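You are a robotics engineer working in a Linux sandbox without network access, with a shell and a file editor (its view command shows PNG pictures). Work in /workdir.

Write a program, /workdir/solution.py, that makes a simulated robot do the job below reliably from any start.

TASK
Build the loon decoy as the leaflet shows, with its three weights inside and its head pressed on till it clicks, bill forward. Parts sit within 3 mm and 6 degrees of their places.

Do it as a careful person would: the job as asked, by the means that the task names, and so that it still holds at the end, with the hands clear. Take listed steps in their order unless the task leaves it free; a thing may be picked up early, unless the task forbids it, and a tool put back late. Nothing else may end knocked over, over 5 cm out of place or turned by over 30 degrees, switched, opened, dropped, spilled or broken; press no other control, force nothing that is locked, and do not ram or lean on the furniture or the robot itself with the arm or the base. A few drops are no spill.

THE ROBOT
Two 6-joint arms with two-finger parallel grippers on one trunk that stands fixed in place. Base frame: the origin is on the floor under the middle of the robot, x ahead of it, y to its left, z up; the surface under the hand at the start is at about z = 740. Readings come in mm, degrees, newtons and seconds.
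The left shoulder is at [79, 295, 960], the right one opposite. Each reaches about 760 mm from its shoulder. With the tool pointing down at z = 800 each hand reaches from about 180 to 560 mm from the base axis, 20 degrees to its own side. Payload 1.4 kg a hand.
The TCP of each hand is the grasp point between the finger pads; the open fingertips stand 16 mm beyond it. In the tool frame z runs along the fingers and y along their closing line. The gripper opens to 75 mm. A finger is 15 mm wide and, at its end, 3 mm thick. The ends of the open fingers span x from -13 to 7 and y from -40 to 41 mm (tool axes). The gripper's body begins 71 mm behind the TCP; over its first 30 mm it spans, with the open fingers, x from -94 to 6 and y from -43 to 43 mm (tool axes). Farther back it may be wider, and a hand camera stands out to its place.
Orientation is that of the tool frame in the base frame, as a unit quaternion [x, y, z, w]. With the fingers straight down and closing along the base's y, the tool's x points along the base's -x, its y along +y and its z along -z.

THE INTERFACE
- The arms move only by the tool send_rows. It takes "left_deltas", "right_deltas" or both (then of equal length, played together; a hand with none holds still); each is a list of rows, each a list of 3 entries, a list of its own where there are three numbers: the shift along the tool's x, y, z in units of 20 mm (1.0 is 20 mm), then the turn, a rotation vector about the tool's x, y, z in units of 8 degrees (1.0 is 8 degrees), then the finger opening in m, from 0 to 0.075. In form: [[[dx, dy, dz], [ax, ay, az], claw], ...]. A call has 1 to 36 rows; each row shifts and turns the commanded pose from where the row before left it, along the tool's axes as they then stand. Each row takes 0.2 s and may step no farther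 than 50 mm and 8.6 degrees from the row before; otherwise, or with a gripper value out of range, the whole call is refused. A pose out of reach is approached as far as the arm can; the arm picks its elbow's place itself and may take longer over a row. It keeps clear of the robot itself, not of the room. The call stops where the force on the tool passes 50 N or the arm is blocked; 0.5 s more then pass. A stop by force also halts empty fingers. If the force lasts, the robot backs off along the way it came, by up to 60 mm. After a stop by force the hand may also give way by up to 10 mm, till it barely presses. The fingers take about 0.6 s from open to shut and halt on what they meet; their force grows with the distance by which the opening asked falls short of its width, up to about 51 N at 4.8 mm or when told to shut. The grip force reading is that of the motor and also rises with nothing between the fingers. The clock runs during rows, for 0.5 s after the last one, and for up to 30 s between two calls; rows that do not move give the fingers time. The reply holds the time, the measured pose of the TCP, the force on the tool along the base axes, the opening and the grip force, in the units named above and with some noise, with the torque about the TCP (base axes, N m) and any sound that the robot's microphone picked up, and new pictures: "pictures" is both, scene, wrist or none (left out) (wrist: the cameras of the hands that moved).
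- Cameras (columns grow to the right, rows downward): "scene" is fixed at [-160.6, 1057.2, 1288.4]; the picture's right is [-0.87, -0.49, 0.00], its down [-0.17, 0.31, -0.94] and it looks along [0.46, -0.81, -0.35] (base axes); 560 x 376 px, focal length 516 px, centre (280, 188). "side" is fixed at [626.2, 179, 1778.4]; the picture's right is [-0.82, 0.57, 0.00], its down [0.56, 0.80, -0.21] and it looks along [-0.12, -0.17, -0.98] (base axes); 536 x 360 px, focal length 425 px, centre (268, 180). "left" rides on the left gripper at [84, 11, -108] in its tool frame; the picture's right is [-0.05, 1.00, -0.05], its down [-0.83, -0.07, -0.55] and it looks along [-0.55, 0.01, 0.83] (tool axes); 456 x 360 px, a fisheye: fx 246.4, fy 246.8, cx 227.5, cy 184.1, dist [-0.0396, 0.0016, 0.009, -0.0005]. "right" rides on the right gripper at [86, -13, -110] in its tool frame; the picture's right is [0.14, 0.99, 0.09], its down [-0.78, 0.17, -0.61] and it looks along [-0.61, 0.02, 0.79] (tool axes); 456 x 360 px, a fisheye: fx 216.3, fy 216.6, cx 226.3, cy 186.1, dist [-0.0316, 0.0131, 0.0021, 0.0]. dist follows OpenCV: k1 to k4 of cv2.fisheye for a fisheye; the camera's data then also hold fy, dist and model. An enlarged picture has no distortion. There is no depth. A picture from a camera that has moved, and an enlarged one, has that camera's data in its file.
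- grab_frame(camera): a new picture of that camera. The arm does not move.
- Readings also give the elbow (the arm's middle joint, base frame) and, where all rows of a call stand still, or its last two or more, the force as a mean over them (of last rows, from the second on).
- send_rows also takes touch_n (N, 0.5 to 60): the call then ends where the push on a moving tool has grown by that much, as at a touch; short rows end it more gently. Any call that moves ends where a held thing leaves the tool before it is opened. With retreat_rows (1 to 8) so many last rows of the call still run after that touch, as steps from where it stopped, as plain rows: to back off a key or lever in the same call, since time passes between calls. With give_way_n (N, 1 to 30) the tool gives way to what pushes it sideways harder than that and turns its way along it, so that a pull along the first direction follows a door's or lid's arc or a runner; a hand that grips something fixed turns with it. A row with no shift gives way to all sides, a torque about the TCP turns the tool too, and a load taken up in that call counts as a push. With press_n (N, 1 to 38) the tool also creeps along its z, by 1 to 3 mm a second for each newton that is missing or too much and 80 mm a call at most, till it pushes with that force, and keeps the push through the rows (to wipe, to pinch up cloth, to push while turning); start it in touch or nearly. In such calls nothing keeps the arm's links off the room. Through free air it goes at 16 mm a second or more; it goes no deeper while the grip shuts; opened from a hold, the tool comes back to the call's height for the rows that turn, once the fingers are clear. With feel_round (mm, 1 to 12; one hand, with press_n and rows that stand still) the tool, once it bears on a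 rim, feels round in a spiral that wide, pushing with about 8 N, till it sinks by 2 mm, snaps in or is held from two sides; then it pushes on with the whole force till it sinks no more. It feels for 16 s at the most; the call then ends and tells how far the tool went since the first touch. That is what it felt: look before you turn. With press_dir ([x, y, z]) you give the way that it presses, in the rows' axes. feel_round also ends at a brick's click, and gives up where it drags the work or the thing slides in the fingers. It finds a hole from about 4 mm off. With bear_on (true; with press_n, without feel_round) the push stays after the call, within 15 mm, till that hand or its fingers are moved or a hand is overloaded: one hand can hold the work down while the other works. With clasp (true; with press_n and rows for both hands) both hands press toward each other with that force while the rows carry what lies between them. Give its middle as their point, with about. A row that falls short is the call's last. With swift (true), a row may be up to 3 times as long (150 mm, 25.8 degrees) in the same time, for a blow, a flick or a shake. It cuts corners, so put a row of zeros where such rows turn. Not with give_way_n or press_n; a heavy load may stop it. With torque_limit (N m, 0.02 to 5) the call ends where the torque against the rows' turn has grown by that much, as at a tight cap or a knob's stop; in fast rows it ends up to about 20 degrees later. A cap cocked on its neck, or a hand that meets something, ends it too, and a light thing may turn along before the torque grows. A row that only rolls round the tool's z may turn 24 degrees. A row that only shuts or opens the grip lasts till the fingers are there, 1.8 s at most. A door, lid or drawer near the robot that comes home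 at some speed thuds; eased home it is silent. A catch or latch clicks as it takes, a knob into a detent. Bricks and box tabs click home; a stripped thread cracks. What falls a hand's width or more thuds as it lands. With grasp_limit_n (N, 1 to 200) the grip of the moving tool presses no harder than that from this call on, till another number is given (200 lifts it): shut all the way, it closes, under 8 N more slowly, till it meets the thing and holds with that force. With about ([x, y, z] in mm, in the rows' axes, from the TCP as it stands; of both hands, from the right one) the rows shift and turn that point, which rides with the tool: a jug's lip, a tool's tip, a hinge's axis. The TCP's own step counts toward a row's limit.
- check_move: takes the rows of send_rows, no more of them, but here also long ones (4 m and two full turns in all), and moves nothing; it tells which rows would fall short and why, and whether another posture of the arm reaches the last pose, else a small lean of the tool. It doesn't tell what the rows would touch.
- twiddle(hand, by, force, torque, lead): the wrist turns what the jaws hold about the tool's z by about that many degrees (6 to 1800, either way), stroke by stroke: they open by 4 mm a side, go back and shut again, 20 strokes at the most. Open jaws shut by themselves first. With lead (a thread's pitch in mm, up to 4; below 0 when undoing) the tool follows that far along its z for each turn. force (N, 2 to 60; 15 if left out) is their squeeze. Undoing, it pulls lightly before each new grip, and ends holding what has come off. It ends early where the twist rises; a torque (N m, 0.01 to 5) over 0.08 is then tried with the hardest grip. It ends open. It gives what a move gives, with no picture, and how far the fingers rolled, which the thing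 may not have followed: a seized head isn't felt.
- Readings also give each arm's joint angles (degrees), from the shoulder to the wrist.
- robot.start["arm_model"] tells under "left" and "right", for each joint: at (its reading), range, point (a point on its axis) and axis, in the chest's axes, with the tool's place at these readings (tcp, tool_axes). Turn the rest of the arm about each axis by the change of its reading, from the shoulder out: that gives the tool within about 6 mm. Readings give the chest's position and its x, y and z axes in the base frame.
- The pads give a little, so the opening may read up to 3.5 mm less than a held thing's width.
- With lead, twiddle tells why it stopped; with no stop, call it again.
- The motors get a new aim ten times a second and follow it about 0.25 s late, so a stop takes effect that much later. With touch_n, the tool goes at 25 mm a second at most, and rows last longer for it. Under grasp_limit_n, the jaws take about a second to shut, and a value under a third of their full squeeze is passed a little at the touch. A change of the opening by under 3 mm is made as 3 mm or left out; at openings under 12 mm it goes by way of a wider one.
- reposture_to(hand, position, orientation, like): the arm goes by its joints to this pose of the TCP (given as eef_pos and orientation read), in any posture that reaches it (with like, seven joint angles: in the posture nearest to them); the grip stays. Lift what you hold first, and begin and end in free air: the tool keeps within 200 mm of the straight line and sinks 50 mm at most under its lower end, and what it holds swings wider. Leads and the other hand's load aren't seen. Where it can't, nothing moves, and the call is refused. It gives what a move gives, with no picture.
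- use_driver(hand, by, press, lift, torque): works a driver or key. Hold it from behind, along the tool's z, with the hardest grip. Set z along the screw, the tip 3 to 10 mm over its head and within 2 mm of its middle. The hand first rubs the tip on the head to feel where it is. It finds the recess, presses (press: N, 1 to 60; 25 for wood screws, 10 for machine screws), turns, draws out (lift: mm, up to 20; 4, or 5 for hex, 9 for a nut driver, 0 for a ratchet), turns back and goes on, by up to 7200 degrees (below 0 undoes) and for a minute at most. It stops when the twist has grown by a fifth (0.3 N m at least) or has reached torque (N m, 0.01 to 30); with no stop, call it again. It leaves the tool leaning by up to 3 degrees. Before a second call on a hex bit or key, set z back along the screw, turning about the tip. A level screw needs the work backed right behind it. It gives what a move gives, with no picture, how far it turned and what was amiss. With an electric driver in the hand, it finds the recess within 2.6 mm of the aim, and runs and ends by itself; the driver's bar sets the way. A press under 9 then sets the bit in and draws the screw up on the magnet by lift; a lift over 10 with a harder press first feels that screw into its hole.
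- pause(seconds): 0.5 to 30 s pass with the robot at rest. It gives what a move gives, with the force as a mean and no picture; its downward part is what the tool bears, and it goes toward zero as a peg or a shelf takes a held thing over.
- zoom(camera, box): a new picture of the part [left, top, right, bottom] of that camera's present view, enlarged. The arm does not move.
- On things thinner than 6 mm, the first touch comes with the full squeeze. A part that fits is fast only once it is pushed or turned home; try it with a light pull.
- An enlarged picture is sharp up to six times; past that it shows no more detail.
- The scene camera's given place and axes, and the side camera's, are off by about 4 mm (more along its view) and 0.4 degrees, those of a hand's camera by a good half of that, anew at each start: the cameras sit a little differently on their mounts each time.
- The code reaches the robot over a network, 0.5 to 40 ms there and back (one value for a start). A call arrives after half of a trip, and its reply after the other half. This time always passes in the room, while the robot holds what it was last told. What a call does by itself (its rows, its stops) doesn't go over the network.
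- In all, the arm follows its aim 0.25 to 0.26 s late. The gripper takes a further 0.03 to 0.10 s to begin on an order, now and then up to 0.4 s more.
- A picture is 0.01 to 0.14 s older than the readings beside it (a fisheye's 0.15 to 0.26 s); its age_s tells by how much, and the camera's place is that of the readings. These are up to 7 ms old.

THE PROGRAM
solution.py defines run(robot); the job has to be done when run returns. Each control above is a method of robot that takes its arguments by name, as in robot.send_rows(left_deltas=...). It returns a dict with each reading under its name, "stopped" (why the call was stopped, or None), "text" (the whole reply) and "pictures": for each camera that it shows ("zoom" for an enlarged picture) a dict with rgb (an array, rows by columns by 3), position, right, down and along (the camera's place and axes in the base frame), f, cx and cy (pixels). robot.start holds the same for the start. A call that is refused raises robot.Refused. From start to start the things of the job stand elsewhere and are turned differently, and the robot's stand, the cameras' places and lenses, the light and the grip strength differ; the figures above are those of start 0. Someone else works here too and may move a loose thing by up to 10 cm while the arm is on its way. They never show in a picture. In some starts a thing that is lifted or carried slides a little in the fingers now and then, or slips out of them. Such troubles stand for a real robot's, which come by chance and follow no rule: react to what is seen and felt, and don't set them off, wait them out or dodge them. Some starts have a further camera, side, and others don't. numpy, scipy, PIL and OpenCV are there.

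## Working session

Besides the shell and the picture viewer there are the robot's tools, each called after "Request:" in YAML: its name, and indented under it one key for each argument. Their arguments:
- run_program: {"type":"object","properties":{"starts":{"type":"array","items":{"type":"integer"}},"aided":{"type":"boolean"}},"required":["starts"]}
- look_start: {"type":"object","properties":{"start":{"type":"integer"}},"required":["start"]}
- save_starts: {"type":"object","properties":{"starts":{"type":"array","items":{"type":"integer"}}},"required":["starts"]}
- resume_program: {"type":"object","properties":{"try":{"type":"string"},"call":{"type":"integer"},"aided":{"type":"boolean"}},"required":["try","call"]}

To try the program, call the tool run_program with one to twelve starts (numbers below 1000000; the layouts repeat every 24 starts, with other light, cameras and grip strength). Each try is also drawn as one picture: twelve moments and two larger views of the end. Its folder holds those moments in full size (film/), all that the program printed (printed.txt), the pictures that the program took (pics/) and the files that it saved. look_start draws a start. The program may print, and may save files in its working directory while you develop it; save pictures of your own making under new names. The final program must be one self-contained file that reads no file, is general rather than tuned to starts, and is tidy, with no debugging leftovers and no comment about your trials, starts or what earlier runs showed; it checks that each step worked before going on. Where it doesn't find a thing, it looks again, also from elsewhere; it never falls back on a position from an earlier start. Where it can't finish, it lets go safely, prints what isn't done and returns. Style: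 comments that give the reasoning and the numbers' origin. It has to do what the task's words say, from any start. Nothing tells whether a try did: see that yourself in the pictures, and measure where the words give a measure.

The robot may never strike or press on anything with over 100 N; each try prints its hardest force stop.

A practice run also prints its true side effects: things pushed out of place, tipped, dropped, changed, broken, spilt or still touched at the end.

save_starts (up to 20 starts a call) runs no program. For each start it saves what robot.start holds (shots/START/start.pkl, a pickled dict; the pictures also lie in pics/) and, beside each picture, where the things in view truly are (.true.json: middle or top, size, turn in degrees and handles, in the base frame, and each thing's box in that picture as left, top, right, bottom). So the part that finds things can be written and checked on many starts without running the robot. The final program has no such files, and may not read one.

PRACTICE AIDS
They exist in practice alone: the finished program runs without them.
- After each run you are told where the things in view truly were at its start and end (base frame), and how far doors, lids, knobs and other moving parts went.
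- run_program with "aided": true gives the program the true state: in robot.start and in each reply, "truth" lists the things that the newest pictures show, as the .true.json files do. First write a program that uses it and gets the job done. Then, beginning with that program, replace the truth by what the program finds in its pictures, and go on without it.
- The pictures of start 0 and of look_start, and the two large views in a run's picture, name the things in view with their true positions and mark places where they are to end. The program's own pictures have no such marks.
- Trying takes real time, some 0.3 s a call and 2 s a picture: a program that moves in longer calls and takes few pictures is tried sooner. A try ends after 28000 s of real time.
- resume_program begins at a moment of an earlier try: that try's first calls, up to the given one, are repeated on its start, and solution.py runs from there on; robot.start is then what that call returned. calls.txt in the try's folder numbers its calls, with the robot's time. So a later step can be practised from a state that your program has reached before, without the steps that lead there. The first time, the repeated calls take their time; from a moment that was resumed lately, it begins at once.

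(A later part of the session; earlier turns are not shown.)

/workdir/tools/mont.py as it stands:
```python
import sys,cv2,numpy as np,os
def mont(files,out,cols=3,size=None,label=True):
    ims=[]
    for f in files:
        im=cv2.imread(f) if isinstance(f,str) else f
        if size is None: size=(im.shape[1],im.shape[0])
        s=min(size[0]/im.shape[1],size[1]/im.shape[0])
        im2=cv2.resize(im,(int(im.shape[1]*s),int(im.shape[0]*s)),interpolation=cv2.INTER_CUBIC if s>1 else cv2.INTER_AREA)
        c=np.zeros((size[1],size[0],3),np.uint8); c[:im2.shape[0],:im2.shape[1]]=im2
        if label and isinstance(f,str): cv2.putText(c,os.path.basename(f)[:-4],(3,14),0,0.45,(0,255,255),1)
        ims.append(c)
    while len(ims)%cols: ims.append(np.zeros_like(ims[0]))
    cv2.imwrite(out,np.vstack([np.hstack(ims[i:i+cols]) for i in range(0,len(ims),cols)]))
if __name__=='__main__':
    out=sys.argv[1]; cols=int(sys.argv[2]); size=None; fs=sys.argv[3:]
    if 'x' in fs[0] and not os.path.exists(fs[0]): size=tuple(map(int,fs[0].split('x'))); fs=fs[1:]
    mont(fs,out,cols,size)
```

```bash
cd /workdir && cat src/60_world.py
```

```text
# ---------------------------------------------------------------------------
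# The things on the table, and how they are found and followed.
# ---------------------------------------------------------------------------
class Table:
    def __init__(self, estimate):
        self.estimate, self.slots = estimate, estimate.add(740, [7])

    @property
    def pose(self):
        return shift(Z * self.estimate.x[self.slots])


class Thing:
    """A part. Its pose is told from its carrier: table, arm or decoy; None while it is lost."""

    def __init__(self, kind, estimate):
        self.kind, self.shape, self.estimate = kind, kind.shape, estimate
        self.slots, self.carrier, self.last_place = estimate.add(0, np.zeros(6)), None, None
        self.tried = []  # the tool's poses where the fingers have gone for it
        self.faint = 0.53  # the share of its edges that shows when it is only faintly seen

    def put(self, carrier, T, mm, degrees):
        self.carrier, self.nominal, self.last_view = carrier, T, None
        self.estimate.reset(self.slots, 0, np.zeros(6))
        self.doubt(mm, degrees)

    def doubt(self, mm, degrees):
        self.estimate.covariance[self.slots, self.slots] += sigmas_of(mm, degrees) ** 2

    @property
    def local(self):
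        moved, turned = np.split(self.estimate.x[self.slots], 2)
        return pose(rot(np.radians(turned)) @ self.nominal[:3, :3], self.nominal[:3, 3] + moved)

    @property
    def pose(self):
        return self.carrier.pose @ self.local


class Sighting(Fit):
    """A fit of a thing in a picture from an arm's hand, up to mm from where it is expected.

    moved holds the mm and degrees by which the thing may have been disturbed since it was seen.
    """

    def __init__(self, world, arm, view, thing, mm=0, turns=(0,), moved=(0, 0)):
        def predict():
            return inv(arm.pose @ arm.camera) @ thing.pose

        self.estimate, self.thing, self.moved = world.estimate, thing, moved
        shape, mean = thing.shape, predict()
        slots = np.unique(np.r_[arm.slots, thing.slots, thing.carrier.slots, world.table.slots])
        self.slopes = self.estimate.slopes(predict, slots, shape.centre)
        extra = self.slopes[:, thing.slots] * sigmas_of(*moved)
        # A shape's size is known to a percent or two, and so is the distance that it tells.
        farther = max(0.006, 0.3 / shape.radius) * (inv(mean)[:3, 3] - shape.centre)
        extra = np.c_[extra, np.r_[farther, 0, 0, 0]]
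        self.prior = (self.slopes @ self.estimate.covariance @ self.slopes.T + extra @ extra.T
                      + spread(0.3, 0.25))
        others, guess = world.others(arm, thing), mean
        if mm:
            # A held thing swings about the fingers' closing line, any other about the upright.
            axis = thing.local[1, :3] if thing.carrier is arm else thing.pose[2, :3]
            guesses = mean @ shift(shape.centre) @ turn(axis, np.array(turns)) @ shift(-shape.centre)
            guess = slide(view, shape, guesses, mm, others)[0][1]
        super().__init__(view, shape, guess, (mean, self.prior), others,
                         max(5 if mm else 3, 6 / view.scale(apply(guess, shape.centre))))
        self.step = step_between(mean, self.pose, shape.centre)
        self.surprise = np.sqrt(self.step @ np.linalg.solve(self.prior, self.step))

    def accept(self):
        self.thing.doubt(*self.moved)
        self.estimate.update(self.slopes, self.prior, self.step, self.weight)


CLEAR = 0.78  # the share of a thing's edges that shows when it is clearly there

# A grid over all of the table that the arms reach.
CELL = 5.0
GRID = np.moveaxis(np.mgrid[120:860:CELL, -760:700:CELL, 0:1], 0, -1)[:, :, 0]
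FLAT = np.array([1, 1, 0.005]), np.array([0.03, 0.03, 1])  # how a thing on the table can be off
SLID = (10, 1, 10), (3, 14, 3)  # the mm and degrees by which a part may slide between the pads


def scan_table(view, table, hiding):
    """Which cells of the grid a picture shows, and which of them haven't the colour of the wood."""
    points = apply(table, GRID)
    valid = view.shows(points) & (view.sample(view.cover(hiding), points) == 0)
    valid &= dot(unit(points), table[:3, 2]) < -0.5
    wood = valid & np.all(np.abs(GRID[..., :2] - (420, -50)) < (230, 450), axis=-1)
    if wood.sum() < 300:
        return np.zeros((2,) + valid.shape, bool)
    red, green, blue = np.moveaxis(view.sample(view.rgb, points) + 8, -1, 0)
    dark, cool, pale = (c - np.median(c[wood]) for c in (-np.log(red), green / red, blue / red))
    return valid, valid & ((dark > 0.9) | (cool > 0.18) | (pale > 0.19))


def try_rests(view, thing, spot, rests, mm, others=()):
    """The best few matches of a thing that lies in each of these ways within mm of a spot."""
    slid = []
    for rest in rests:
        period = thing.kind.period if abs(rest[2, 2]) > 0.9 else 360
        yaws = np.arange(0, period, 10 if thing.shape.radius > 70 else 15)
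        slid += slide(view, thing.shape, spot @ turn(Z, yaws) @ rest, mm, others)[:3]
    return slid


class World:
    def __init__(self, robot):
        self.estimate = Estimate()
        self.table = Table(self.estimate)
        self.arms = [Arm(robot, side, self.estimate) for side in ("left", "right")]
        self.decoy = Thing(HULL, self.estimate)
        self.things = [self.decoy] + [Thing(kind, self.estimate) for kind, _ in STEPS]
        self.things += [Thing(DOWEL, self.estimate) for _ in range(4)]
        self.fingertips = Thing(HULL, self.estimate)
        self.overviews, self.missed = [], []
        self.clutter = np.full(GRID.shape[:2], -99.0)

    def known(self, but=None):
        """The things whose places are known. What sits on a lost decoy is lost with it."""
        return [thing for thing in self.things if thing.carrier and thing is not but
                and (thing.carrier is not self.decoy or self.decoy.carrier)]

    def others(self, arm, but=None):
        """The hand and the known things, as (shape, pose in the frame of the hand's camera)."""
        eye = inv(arm.pose @ arm.camera)
        hand = [] if but is self.fingertips else [(fingers(round(arm.width)), inv(arm.camera))]
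        return hand + [(STAND, eye)] + [(thing.shape, eye @ thing.pose) for thing in self.known(but)]

    def blobs(self, view, eye, foreign, kind):
        """Places amid bare table that are darker or paler than their surroundings, as kind is."""
        points = apply(eye, GRID + apply(kind.rests[0], kind.shape.centre) * Z)
        red, _, blue = np.moveaxis(np.log(view.sample(view.rgb, points) + 8), -1, 0)
        sign = -cv2.erode(red, np.ones((3, 3))) if kind.dark else blue - red
        size = min(kind.shape.radius / 3, 14 if kind.dark else 35) / CELL
        blob = ndimage.gaussian_filter(sign, size) - ndimage.gaussian_filter(sign, 2.5 * size)
        steep = dot(unit(points), eye[:3, 2]) < -0.6
        top = (blob == ndimage.maximum_filter(blob, 7)) & view.shows(points) & steep
        top &= blob > (0.06 if kind.dark else 0.02)
        top &= ndimage.uniform_filter(1.0 * foreign, int((2 * kind.shape.radius + 50) / CELL)) < 0.6
        return GRID[top][np.argsort(-blob[top])][:int(3 + 400 / kind.shape.radius)]

    def candidates(self, arm, view, thing, rests):
        """Poses at different places where a lost thing may be lying, the likeliest first."""
        shape = thing.shape
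        others, eye = self.others(arm), inv(arm.pose @ arm.camera) @ self.table.pose
        bare, slid, fits = view.without(others), [], []
        places = list(self.blobs(bare, eye, scan_table(view, eye, others)[1], thing.kind))
        if shape is not thing.kind.shape:  # with parts on it, the decoy is neither dark nor pale
            around = thing.last_place * [1, 1, 0] + circle(60, 0, n=5)
            places += list(around[view.shows(apply(eye, around))])
        for place in places:
            slid += try_rests(bare, thing, eye @ shift(place), rests, min(shape.radius * 0.7, 55))
        for score, T in best_first(slid)[:8 * len(rests)]:
            if score > 0.2:
                loose = spread([20, 20, 12], [2, 2, 10], (inv(T) @ eye)[:3, :3])
                fit = Fit(view, shape, T, (T, loose), others, 6)
                fits.append(((score + fit.support) / 2 * (fit.shown > 0.5), fit.pose))
        poses = []
        for score, T in best_first(fits):
            if score > 0.45 and all(norm(apply(T - P, shape.centre)) > shape.radius for P in poses):
                poses.append(T)
        return poses

    def search(self, arm, again):
        """Looks for the lost things in a picture from where the hand is, the biggest first.

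        What is sought again may have fallen, and so may lie any way up.
        """
        view = arm.look()
        self.overviews.append((arm, arm.joints, view))
        self.glance(arm, view, 45)
        lost = [thing for thing in self.things if not thing.carrier]
        for kind in sorted({thing.kind for thing in lost}, key=lambda k: (-k.shape.radius, k.name)):
            wanted = [thing for thing in lost if thing.kind is kind]
            shape, rests = wanted[0].shape, kind.rests[:None if again else 1]
            # A shadow may hide one side of a thing. Little else resembles the hull or a dark part.
            enough = CLEAR - (0.13 if kind is HULL or again and kind.dark else 0.04 * again)
            for T in self.candidates(arm, view, wanted[0], rests)[:len(wanted) + 2]:
                if wanted:
                    close_up = arm.zoom(view, apply(T, shape.points))
                    if self.identify(arm, close_up, wanted[0], T, rests, enough):
                        wanted.pop(0)
            if wanted and again and kind is WEIGHT and self.decoy.carrier:
                if self.visible(arm, view, self.decoy, 0.7):
                    self.search_deck(arm, view, wanted[0])

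    def search_deck(self, arm, view, weight):
        """Looks for a lost weight on the deck, where it may stand, lie, or lean in a well."""
        eye, decoy = inv(arm.pose @ arm.camera), self.decoy
        view, slid, found = arm.zoom(view, apply(eye @ decoy.pose, decoy.shape.points)), [], []
        for x in range(-100, 101, 40):
            slid += try_rests(view, weight, eye @ decoy.pose @ shift(x * X), ON_DECK, 35,
                              self.others(arm))

        def sighting(guess):
            sight = apply(guess, weight.shape.centre) @ eye[:3, :3]
            self.lay(weight, inv(eye) @ guess, 50, 20, sight, ON_DECK)
            return Sighting(self, arm, view, weight, 6)

        for _, guess in best_first(slid)[:10]:
            seen = sighting(guess)
            centre = apply(inv(eye @ decoy.pose) @ seen.pose, weight.shape.centre)
            if min(solid.distance(centre) for solid in decoy.shape.solids) > 5:  # not a seated one
                found.append((seen.support * (seen.shown > 0.5), guess))
        if found and best_first(found)[0][0] > CLEAR - 0.04:
            sighting(best_first(found)[0][1]).accept()
        else:
            weight.carrier = None

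    def lay(self, thing, T, mm, degrees, sight=Z, rests=()):
        """Takes a thing to lie at rest, about as in T but moved along a line of sight."""
        T = inv(self.table.pose) @ T
        T, rest = max(itertools.product(T @ thing.kind.alike, rests or thing.kind.rests),
                      key=lambda pair: dot(pair[0][2, :3], pair[1][2, :3]))
        flat = turn(Z, np.degrees(rotvec(T[:3, :3] @ rest[:3, :3].T)[2])) @ rest
        way = apply(T, thing.shape.centre) - apply(flat, thing.shape.centre)
        thing.put(self.table, shift(way - sight * way[2] / sight[2]) @ flat,
                  mm * FLAT[0], degrees * FLAT[1])
        if rest[2, 2] < 0.9:  # on a rounded side it may lean a little
            thing.doubt((0, 0, 0.7), (2, 2, 0) if thing.kind is HEAD else (3, 3, 0))

    def identify(self, arm, view, thing, T, rests, enough):
        """Takes a candidate for the thing if an enlarged picture shows it lying one of these ways."""
        camera, centre = arm.pose @ arm.camera, thing.shape.centre

        def sighting(guess):
            self.lay(thing, camera @ guess, 50, 10, camera[:3, :3] @ apply(guess, centre))
            seen = Sighting(self, arm, view, thing, 6)
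            return seen.support * (seen.shown > 0.5 and seen.surprise < 4.5), seen

        spot = inv(camera) @ self.table.pose @ shift(apply(camera @ T, centre) * [1, 1, 0])
        slid = try_rests(view, thing, spot, rests, 15, self.others(arm))
        guesses = [T] + [guess for _, guess in best_first(slid)[:2 * len(rests)]]
        support, seen = sighting(max(guesses, key=lambda guess: sighting(guess)[0]))
        if support > enough:
            seen.accept()
            if thing.last_place is not None and norm(thing.pose[:3, 3] - thing.last_place) < 6:
                thing.faint = max(thing.faint - 0.08, 0.3)  # it hadn't gone, so it is hard to see
        else:
            thing.carrier = None
        return bool(thing.carrier)

    def match(self, arm, view, thing, mm):
        """The best sighting of a known thing near its place, with a score."""
        held = thing.carrier is arm
        turns = range(-40, 41, 5) if held else range(-24, 25, 4)
        moved = SLID if held else (15 * FLAT[0], 12 * FLAT[1])
        # It is where it was, or the arm is further off than thought, or it has moved. The less
        # likely cases have to fit better, all the more if the fingers leave few edges to fit.
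        best, score = None, 0
        for case, handicap in (((), 0), ((mm, turns), 0.03), ((mm, turns, moved), 0.1)):
            if score < CLEAR:
                seen = Sighting(self, arm, view, thing, *case)
                handicap *= 1.3 / max(seen.shown, 0.1) if held else 1
                if seen.support - handicap > score and seen.surprise < 5:
                    best, score = seen, seen.support - handicap
        return best, score

    def track(self, arm, view, thing, mm=25, closely=True):
        """Corrects a known thing's pose by a picture. Gives the score, or 0 if it isn't seen."""
        best, score = self.match(arm, view, thing, mm)
        points = apply(inv(arm.pose @ arm.camera) @ thing.pose, thing.shape.points)
        small = view.shows(points).all() and np.ptp(view.project(points), axis=0).max() < 170
        if closely and small and score < CLEAR:
            best, score = max((best, score), self.match(arm, arm.zoom(view, points), thing, 15),
                              key=lambda pair: pair[1])
        if score <= thing.faint:
            return 0
        best.accept()
        return score

    def track_held(self, arm, view, thing):
        """As track. A held thing's pose is fitted anew only if the picture shows a change."""
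        if thing.last_view and thing.kind.checked:
            eye = inv(arm.camera)
            inside = cv2.erode(view.cover([(thing.shape, eye @ thing.local)]), np.ones((13, 13)))
            inside = inside > view.cover([(fingers(round(arm.width)), eye)])
            likeness = dot(*(unit(v.pattern[inside]) for v in (view, thing.last_view)))
            if likeness > 0.7:
                return True
            if likeness < 0.45:
                thing.doubt(*SLID)
        elif thing.last_view:
            seen = Sighting(self, arm, view, thing)
            if seen.support > CLEAR - 0.1 and seen.surprise < 3:
                return True
        thing.doubt((1, 0.3, 1), (0.5, 2, 0.5))
        thing.last_view = view
        return self.track(arm, view, thing, 20)

    def visible(self, arm, view, thing, share, samples=10):
        """Whether a picture ought to show this share of a thing's edges, and so many samples."""
        T = inv(arm.pose @ arm.camera) @ thing.pose
        if not view.shows(apply(T, thing.shape.centre)):
            return False
        trace = Trace(view, thing.shape, T, self.others(arm, thing))
        return trace.visible.sum() > max(share * trace.whole, samples)

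    def glance(self, arm, view, mm=25, but=None):
        """Follows the things that lie in plain view, and notes those that have gone."""
        for thing in self.known(but):
            distance = norm(apply(inv(arm.pose @ arm.camera) @ thing.pose, thing.shape.centre))
            if thing.carrier is self.table and distance < 520 and self.visible(arm, view, thing, 0.7, 45):
                near = distance < 280 and thing.kind is not DOWEL
                if not self.track(arm, view, thing, mm, near) and near:
                    self.lose(thing)

    def lose(self, thing):
        thing.last_place, thing.carrier = thing.pose[:3, 3], None
        self.missed.append(thing)

    def calibrate(self, arm, view):
        """Finds the camera's true place on the hand from the fingers in its picture."""
        self.fingertips.shape = fingers(round(arm.width, 1))
        self.fingertips.put(arm, np.eye(4), 0.3, 0)
        seen = Sighting(self, arm, view, self.fingertips, 8)
        if seen.support > 0.75 and seen.shown > 0.5:
            seen.accept()

    def map_clutter(self):
        """Maps how far (mm) each place lies inside what is neither bare table nor a known part."""
        odd, seen = np.zeros((2,) + GRID.shape[:2])
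        for arm, joints, view in self.overviews:
            eye = inv(arm.pose_at(joints) @ arm.camera)
            hiding = [(fingers(0), inv(arm.camera)), (STAND, eye)]
            hiding += [(thing.shape, eye @ thing.pose) for thing in self.known()]
            valid, foreign = scan_table(view, eye @ self.table.pose, hiding)
            odd, seen = odd + foreign, seen + valid
        filled = ndimage.binary_opening((odd > 0) & (2 * odd >= seen), np.ones((2, 2)))
        self.clutter = CELL * (ndimage.distance_transform_edt(filled)
                               - ndimage.distance_transform_edt(~filled))
```

```bash
cd /workdir && python3 tools/mont.py v/a.png 3 600x474 runs/044_start233/k13[5-9].jpg runs/044_start233/k140.jpg; cat src/70_plan.py
```

```text
# ---------------------------------------------------------------------------
# Planning: which hand takes a part how, and where it is set down to be taken anew.
# Costs are in points; about one point stands for a lean of the tool by three degrees.
# ---------------------------------------------------------------------------
HOVER = 65  # the hand looks at a thing from this far above its place


def placed(poses, points):
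    return points @ np.swapaxes(poses[..., :3, :3], -1, -2) + poses[..., None, :3, 3]


def under_chin(kind, T, tools):
    """Whether a finger would be under the chin of a standing head, with no way in from above."""
    return (kind is HEAD and T[2, 2] > 0.8) & (np.abs(tools[..., :3, 1] @ T[:3, 0]) > 0.5)


def way_out(kind, T, tools):
    """The step back that open fingers need before they can rise from a part that is over one."""
    back, tipped = -tools[..., :3, 2], np.abs(tools[..., 2, 1:2]) > 0.6
    return 40 * under_chin(kind, T, tools)[..., None] * unit(back * [1, 1, 0.3]) + 36 * tipped * back


class Room:
    """The things to keep clear of. Each reaches down to the table, as the hand comes from above."""

    def __init__(self, world, things, towed=np.eye(4)):
        self.floor, self.clutter = world.table.pose[2, 3], world.clutter
        poses = [towed @ thing.pose if thing is world.decoy else thing.pose for thing in things]
        tops = [apply(T, solid.points) for T, thing in zip(poses, things)
                for solid in (BERTH if thing.kind is DOWEL else thing.shape).solids]
        self.solids = [Solid(np.vstack([top, top * [1, 1, 0] + (self.floor - 50) * Z]), DARK)
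                       for top in tops + [STAND.points]]

    def clearance(self, points, limit=20.0):
        flat = points.reshape(-1, 3)
        out = np.full(len(flat), limit)
        for solid in self.solids:
            near = np.flatnonzero(flat[:, 2] < solid.points[:, 2].max() + limit)
            for axis, values in enumerate(solid.points.T[:2]):
                near = near[(flat[near, axis] > values.min() - limit)
                            & (flat[near, axis] < values.max() + limit)]
            for some in np.array_split(near, len(near) // 5000 + 1):
                out[some] = np.minimum(out[some], solid.distance(flat[some]))
        return out.reshape(points.shape[:-1])

    def intrusion(self, points):
        """How deep points may be in the clutter: pins of 60 mm, or a leaflet that leans back."""
        cells = np.moveaxis((points - GRID[0, 0])[..., :2] / CELL, -1, 0)
        inside = ndimage.map_coordinates(self.clutter, cells, order=1, mode="nearest") + 6
        height = np.clip(1.4 * inside, 70, 200)
        return np.clip(np.minimum(inside, self.floor + height - points[..., 2]), 0, 40)

    def rate(self, arm, tools, opening):
        """The cost of working with the tool in each of these poses; inf where it can't."""
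        cost = np.full(tools.shape[:-2], np.inf)
        able = tools[..., 2, 2] < -0.42
        slack = np.minimum(arm.solve(tools[able])[1], arm.solve(shift(HOVER * Z) @ tools[able])[1])
        able[able] = slack > 5
        tools, slack, hand = tools[able], slack[slack > 5], hand_points(opening)
        points = placed(tools, hand)
        margin = 0.06 * np.maximum(norm(hand) - 35, 0)  # a tool 3 degrees off moves far points more
        room = (self.clearance(points) - margin).min(-1)
        above = (points[..., 2] - margin).min(-1) - self.floor
        lean = degrees_between(tools[:, :3, 2], -Z)
        cost[able] = np.where(
            (room > 0.5) & (above > 2),
            0.3 * lean + 0.1 * np.maximum(lean - 28, 0) ** 2 + 1.5 * np.maximum(15 - slack, 0)
            + np.maximum(7 - room, 0) ** 2 + 3 * self.intrusion(points).max(-1)
            + (100 * np.abs(tools[:, 2, 1]) if opening else 0), np.inf)
        return cost

    def best_tools(self, arm, poses, grasps, departures, opening):
        """For each grasp, the least cost and its tool pose over a part's equivalent poses.

        A departure is (yaw, roll, pitch, lift, cost): the tool is turned about its pads and lifted.
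        """
        exact, tools = poses[:, None] @ grasps, []
        pad, across = (exact @ PAD)[..., :3, 3], exact[..., :3, 1]
        along = np.where(np.abs(across[..., 2:]) > 0.9, poses[:, None, :3, 0], np.cross(across, Z))
        for yaw, roll, pitch, lift, _ in departures:
            R = rot(np.radians(yaw) * Z) @ rot(np.radians(roll * along + pitch * across).reshape(-1, 3))
            tools.append(pose(R.reshape(pad.shape + (3,)) @ exact[..., :3, :3], pad + lift * Z))
        tools = np.concatenate(tools) @ inv(PAD)
        extra = np.repeat([departure[-1] for departure in departures], len(poses))
        cost = self.rate(arm, tools, opening) + extra[:, None]
        return cost.min(0), tools[cost.argmin(0), np.arange(len(grasps))]


# Fingers that shut a little askew pull a loose part straight. A part that is let go leaning a
# little rocks upright; one that is held by its top and bottom is let go on an edge, so that it
# tips over. A part that is on its pegs or in its well drops the last few mm.
EXACT = [(0, 0, 0, 0, 0)]
ASKEW = [(yaw, roll, 0, 0.5 * abs(roll), 2.5 * abs(yaw) + abs(roll))
         for yaw in (0, -10, 10) for roll in (0, -7, 7)]
LEANING = [(0, 0, pitch, 0.35 * abs(pitch), abs(pitch) ** 3 / 12) for pitch in (0, -5, 5, -7.5, 7.5)]
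ROCKING = [(0, 0, pitch, 0.15 * abs(pitch), pitch ** 2 / 8) for pitch in (0, -8, 8, -15, 15)]
TIPPING = [(0, roll, 0, 25, 20) for roll in (-33, 33)]
EARLY = [(0, 0, 0, lift, 3 * lift) for lift in (0, 3, 6)]
SET_DOWN = 45  # the cost of setting a part down and taking it anew
HOPELESS = 200  # the cost of leaving a part where no hand can take it


class Plan:
    """The cheapest way of one part to its seat, as things lie now or after towing the decoy."""

    def __init__(self, world, part, seat, towed=np.eye(4)):
        self.world, self.part, self.kind = world, part, part.kind
        self.room = Room(world, world.known(part), towed)
        self.seat = towed @ world.decoy.pose @ seat
        # The bill juts out beyond the hull, so it may meet the robot's stand.
        self.blocked = STAND.solids[0].distance(apply(self.seat, part.shape.points)).min() < 5
        grasps, self.awkward = self.kind.grasps, self.kind.awkward
        # For each arm and grasp, the cost from holding the part so to having it seated.
        self.onward = np.array([self.seating(arm, grasps)[0] for arm in world.arms]) + self.awkward
        self.stops, self.overturned = None, part.pose[2, 2] < -0.3

    def taking(self, arm, T, departures=EXACT):
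        cost, tools = self.room.best_tools(arm, T @ self.kind.alike, self.kind.grasps, departures,
                                           self.kind.width + 14)
        return np.where(under_chin(self.kind, T, tools), np.inf, cost), tools

    def letting_go(self, arm, T, grasps, departures, spare):
        opening = self.kind.width + spare
        cost, tools = self.room.best_tools(arm, T @ self.kind.alike, grasps, departures, opening)
        steps = way_out(self.kind, T, tools)
        if steps.any():
            away = shift(np.multiply.outer((0.5, 1), steps)) @ tools
            cost = np.maximum(cost, self.room.rate(arm, away, opening + 10).max(0))
        return cost, tools

    def seating(self, arm, grasps):
        cost, tools = self.letting_go(arm, self.seat, grasps, EXACT if self.kind is HEAD else EARLY, 6)
        # A camera that looks along the table can't tell how far away the seat is.
        flat = np.maximum(degrees_between(tools[:, :3, :3] @ arm.camera[:3, 3], Z) - 58, 0)
        return cost + 0.3 * flat ** 2 + (np.inf if self.blocked else 0), tools

    def leaving(self, arm, T, grasps):
        departures = {HEAD: LEANING if T[2, 2] > 0.9 else EXACT, WEIGHT: ROCKING, COLLAR: ROCKING,
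                      TAIL: ROCKING + TIPPING}.get(self.kind, EXACT + TIPPING)
        return self.letting_go(arm, T, grasps, departures, 14)

    def free_poses(self):
        """Poses on bare table, near the middles of the two arms' ranges and of their overlap."""
        places = GRID[18:90:6, 50:255:6].reshape(-1, 3) + self.room.floor * Z
        rests = self.kind.rests[:3 if self.kind is HEAD or self.overturned else 1]
        for rest, yaw in itertools.product(rests, range(0, self.kind.period, 30)):
            points = apply(rest, self.part.shape.points)
            low, high = points.min(0), points.max(0)
            ground = box(np.linspace(low[0], high[0], 9), np.linspace(low[1], high[1], 4), [5])
            poses = shift(places) @ turn(Z, yaw)
            points = placed(poses, ground)
            cost = (20 * (35 - self.room.clearance(points, 35.0).min(-1))
                    + 200 * self.room.intrusion(points).max(-1))
            for middle in ((330, 0), (380, 220), (380, -220), (330, -400)):
                best = np.argmin(cost + norm(places[:, :2] - middle))
                if cost[best] < 400:
                    yield poses[best] @ rest

    def add_stops(self):
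        """Lets the part be set down on its way, up to three times."""
        arms, grasps = self.world.arms, self.kind.grasps
        self.stops = list(self.free_poses())
        take = np.array([[self.taking(arm, T)[0] for arm in arms] for T in self.stops])
        leave = np.array([[self.leaving(arm, T, grasps)[0] for arm in arms] for T in self.stops])
        for _ in range(3 if self.stops else 0):
            self.from_stop = SET_DOWN + (take + self.onward).min((1, 2))
            by_stop = (leave + self.from_stop[:, None, None]).min(0) + self.awkward
            self.onward = np.minimum(self.onward, by_stop)

    def pick(self):
        """The arm, the grasp and the tool's pose to take the part with; None if there is none."""
        departures = EXACT if self.kind in (WEIGHT, COLLAR) else ASKEW
        costs, tools = zip(*(self.taking(arm, self.part.pose, departures) for arm in self.world.arms))
        if np.isinf(costs).all():
            return None
        for tried in self.part.tried:  # it still lies here, so the likes of that grasp didn't work
            costs += 15 * np.maximum(1 - norm((tools - tried)[..., :3, :] / [1, 1, 1, 40]).max(-1), 0)
        if np.min(costs + self.onward) > np.min(costs) + np.min(self.onward) + SET_DOWN + 10:
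            self.add_stops()
        total = costs + self.onward
        a, g = np.unravel_index(total.argmin(), total.shape)
        if np.isinf(total[a, g]):
            return None
        self.cost = total[a, g]
        return self.world.arms[a], self.kind.grasps[g], tools[a][g]

    def place(self, arm):
        """For the part as the arm holds it: whether it goes to its seat, and the tool's pose."""
        grasp = inv(self.part.local)[None]
        (cost,), (tool,) = self.seating(arm, grasp)
        ways = [(cost, True, tool)]
        if cost > np.min(self.onward) + SET_DOWN + 30:
            if self.stops is None:
                self.add_stops()
            for T, rest_of_way in zip(self.stops, self.from_stop):
                (cost,), (tool,) = self.leaving(arm, T, grasp)
                ways.append((cost + min(rest_of_way, 1000), False, tool))
        cost, seated, tool = min(ways, key=lambda way: way[0])
        return seated, tool if np.isfinite(cost) else None

    def slides(self):
        """Ways to shove the part along the table: (contact, direction, length, pose after)."""
        T, shape = self.part.pose, self.part.shape
        points = apply(T, shape.points)
        ground = points * [1, 1, 0] + (self.room.floor + 11) * Z
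        body = Solid(np.vstack([ground - 9 * Z, ground + 9 * Z]), DARK)
        nearest = min(self.room.clearance(ground[::3]).min() - 2, 0)
        deepest = self.room.intrusion(ground[::3]).max() + 2
        for way in circle(1, 0, n=18):
            side = np.cross(Z, way)
            levers = (ground - body.centre) @ side
            for lever in np.linspace(levers.min(), levers.max(), 7)[1:-1]:
                behind = body.centre + lever * side - 200 * way
                contact = behind + way * body.entry(behind, way[None], 0)
                face = body.planes[np.argmax(body.planes @ np.r_[contact, 1]), :3]
                moved = np.eye(4)
                for length in range(5, 76 if dot(face, way) < -0.92 else 0, 5):
                    # The part trails the finger as friction lets it: it turns as if its weight
                    # lay on a ring of half its radius.
                    finger = apply(moved, contact)
                    arm_ = finger - apply(moved, body.centre)
                    swing = np.cross(arm_, 5 * way) / (dot(arm_, arm_) + shape.radius ** 2 / 4)
                    moved = nudged(np.eye(4), np.r_[5 * way, swing], finger) @ moved
                    now = apply(moved, ground[::3])
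                    if (self.room.clearance(now).min() < nearest
                            or self.room.intrusion(now).max() > deepest):
                        break
                    if length % 15 == 0:
                        yield contact, way, length, moved @ T

    def shove(self):
        """The cheapest shove toward where a hand can take the part; None if there is none.

        Gives its cost, the arm, the tool's first and last pose, and the part's pose after it.
        """
        arms, shape, slides = self.world.arms, self.part.shape, list(self.slides())
        pads = (self.kind.alike[:, None] @ self.kind.grasps).reshape(-1, 4, 4)

        def outlook(T):
            """The part may end 10 mm off, so it had better be well in range and in the open."""
            tools = T @ pads
            tools = tools[tools[:, 2, 2] < max(-0.85, tools[:, 2, 2].min() + 0.1)]
            return (2 * max(30 - max(arm.solve(tools)[1].max() for arm in arms), 0)
                    + 4 * (28 - self.room.clearance(apply(T, shape.points), 28.0).min()))

        slides.sort(key=lambda slide_: outlook(slide_[3]) + 0.2 * slide_[2])
        yaw, lean, roll = np.array(list(itertools.product(
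            range(-90, 91, 15), range(-18, 56, 9), range(-90, 91, 45))), float).T
        attitudes = turn(Z, yaw) @ turn(Y, -lean) @ turn(Z, roll) @ DOWN @ inv(PAD)
        whole, run_ups, ways = Room(self.world, self.world.known()), np.array([[15], [25], [35]]), []
        for contact, way, length, T in slides:
            after = outlook(T) + min(min(self.taking(arm, T)[0].min() for arm in arms), HOPELESS)
            first = shift(contact - run_ups * way + 2 * Z)[:, None] @ attitudes
            last = shift(contact + (length - 7) * way + 2 * Z) @ attitudes
            for arm in arms:
                cost = (whole.rate(arm, first, 0) + self.room.rate(arm, last, 0)) / 2 + run_ups
                if np.isfinite(cost.min()):
                    ways.append((cost.min() + after + 0.2 * length, arm,
                                 first.reshape(-1, 4, 4)[cost.argmin()], way, length, T))
            if len(ways) > 20:
                break
        if not ways:
            return None
        cost, arm, first, way, length, T = min(ways, key=lambda choice: choice[0])
        swept = placed(shift(np.outer(np.arange(40), way)) @ first, hand_points(0))
        run_up = np.maximum(Room(self.world, [self.part]).clearance(swept).min(-1), 0).argmin()
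        return cost, arm, first, shift((run_up + length) * way) @ first, T


def plan_tow(world, part, seat, gap):
    """How to tow the decoy by its neck peg so that the seat is easier to get at, and the part has
    gap mm of room beside it. Gives the arm with its tool's first and last pose, or None.
    """
    decoy, room, rest = world.decoy, Room(world, world.known()), Room(world, world.known(world.decoy))
    peg = decoy.pose @ shift([NECK, 0, DECK])
    firsts = peg @ np.array([tool for tool, _ in pinches([0], [27], range(0, 360, 15))])
    taking, beside = [room.rate(arm, firsts, 34) for arm in world.arms], Room(world, [part])
    outline, middle, ways = apply(decoy.pose, decoy.shape.solids[0].points), decoy.pose[:3, 3], []

    def towed(step):
        return nudged(np.eye(4), step, middle)

    def crowding(points):
        return (3 * (gap - beside.clearance(points, float(gap)).min())
                + 30 - rest.clearance(points, 30.0).min())

    now = Plan(world, part, seat).onward.min() + crowding(outline)
    for length in (0, 35, 70, 105, 140):
        for way, angle in itertools.product(circle(length, 0, n=12 if length else 1), (0, -0.5, 0.5)):
            step = np.r_[way, 0, 0, angle]
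            swept = placed(np.array([towed(share * step) for share in np.linspace(0, 1, 9)]), outline)
            free, intrusion = rest.clearance(swept).min(-1), rest.intrusion(swept).max(-1)
            if free.min() >= min(free[0] - 1, 5) and intrusion.max() < intrusion[0] + 2:
                after = Plan(world, part, seat, towed(step))
                then = after.onward.min() + crowding(swept[-1])
                for arm, cost in zip(world.arms, taking):
                    cost = (cost + after.room.rate(arm, towed(step) @ firsts, 34)) / 2
                    first = firsts[cost.argmin()]
                    if then < now - 25 and np.isfinite(cost.min()):
                        ways.append((cost.min() + then + 0.1 * length + 10 * abs(angle),
                                     arm, first, towed(step) @ first))
        if ways and min(way[0] for way in ways) < 35:
            break
    return min(ways, key=lambda way: way[0])[1:] if ways else None
```

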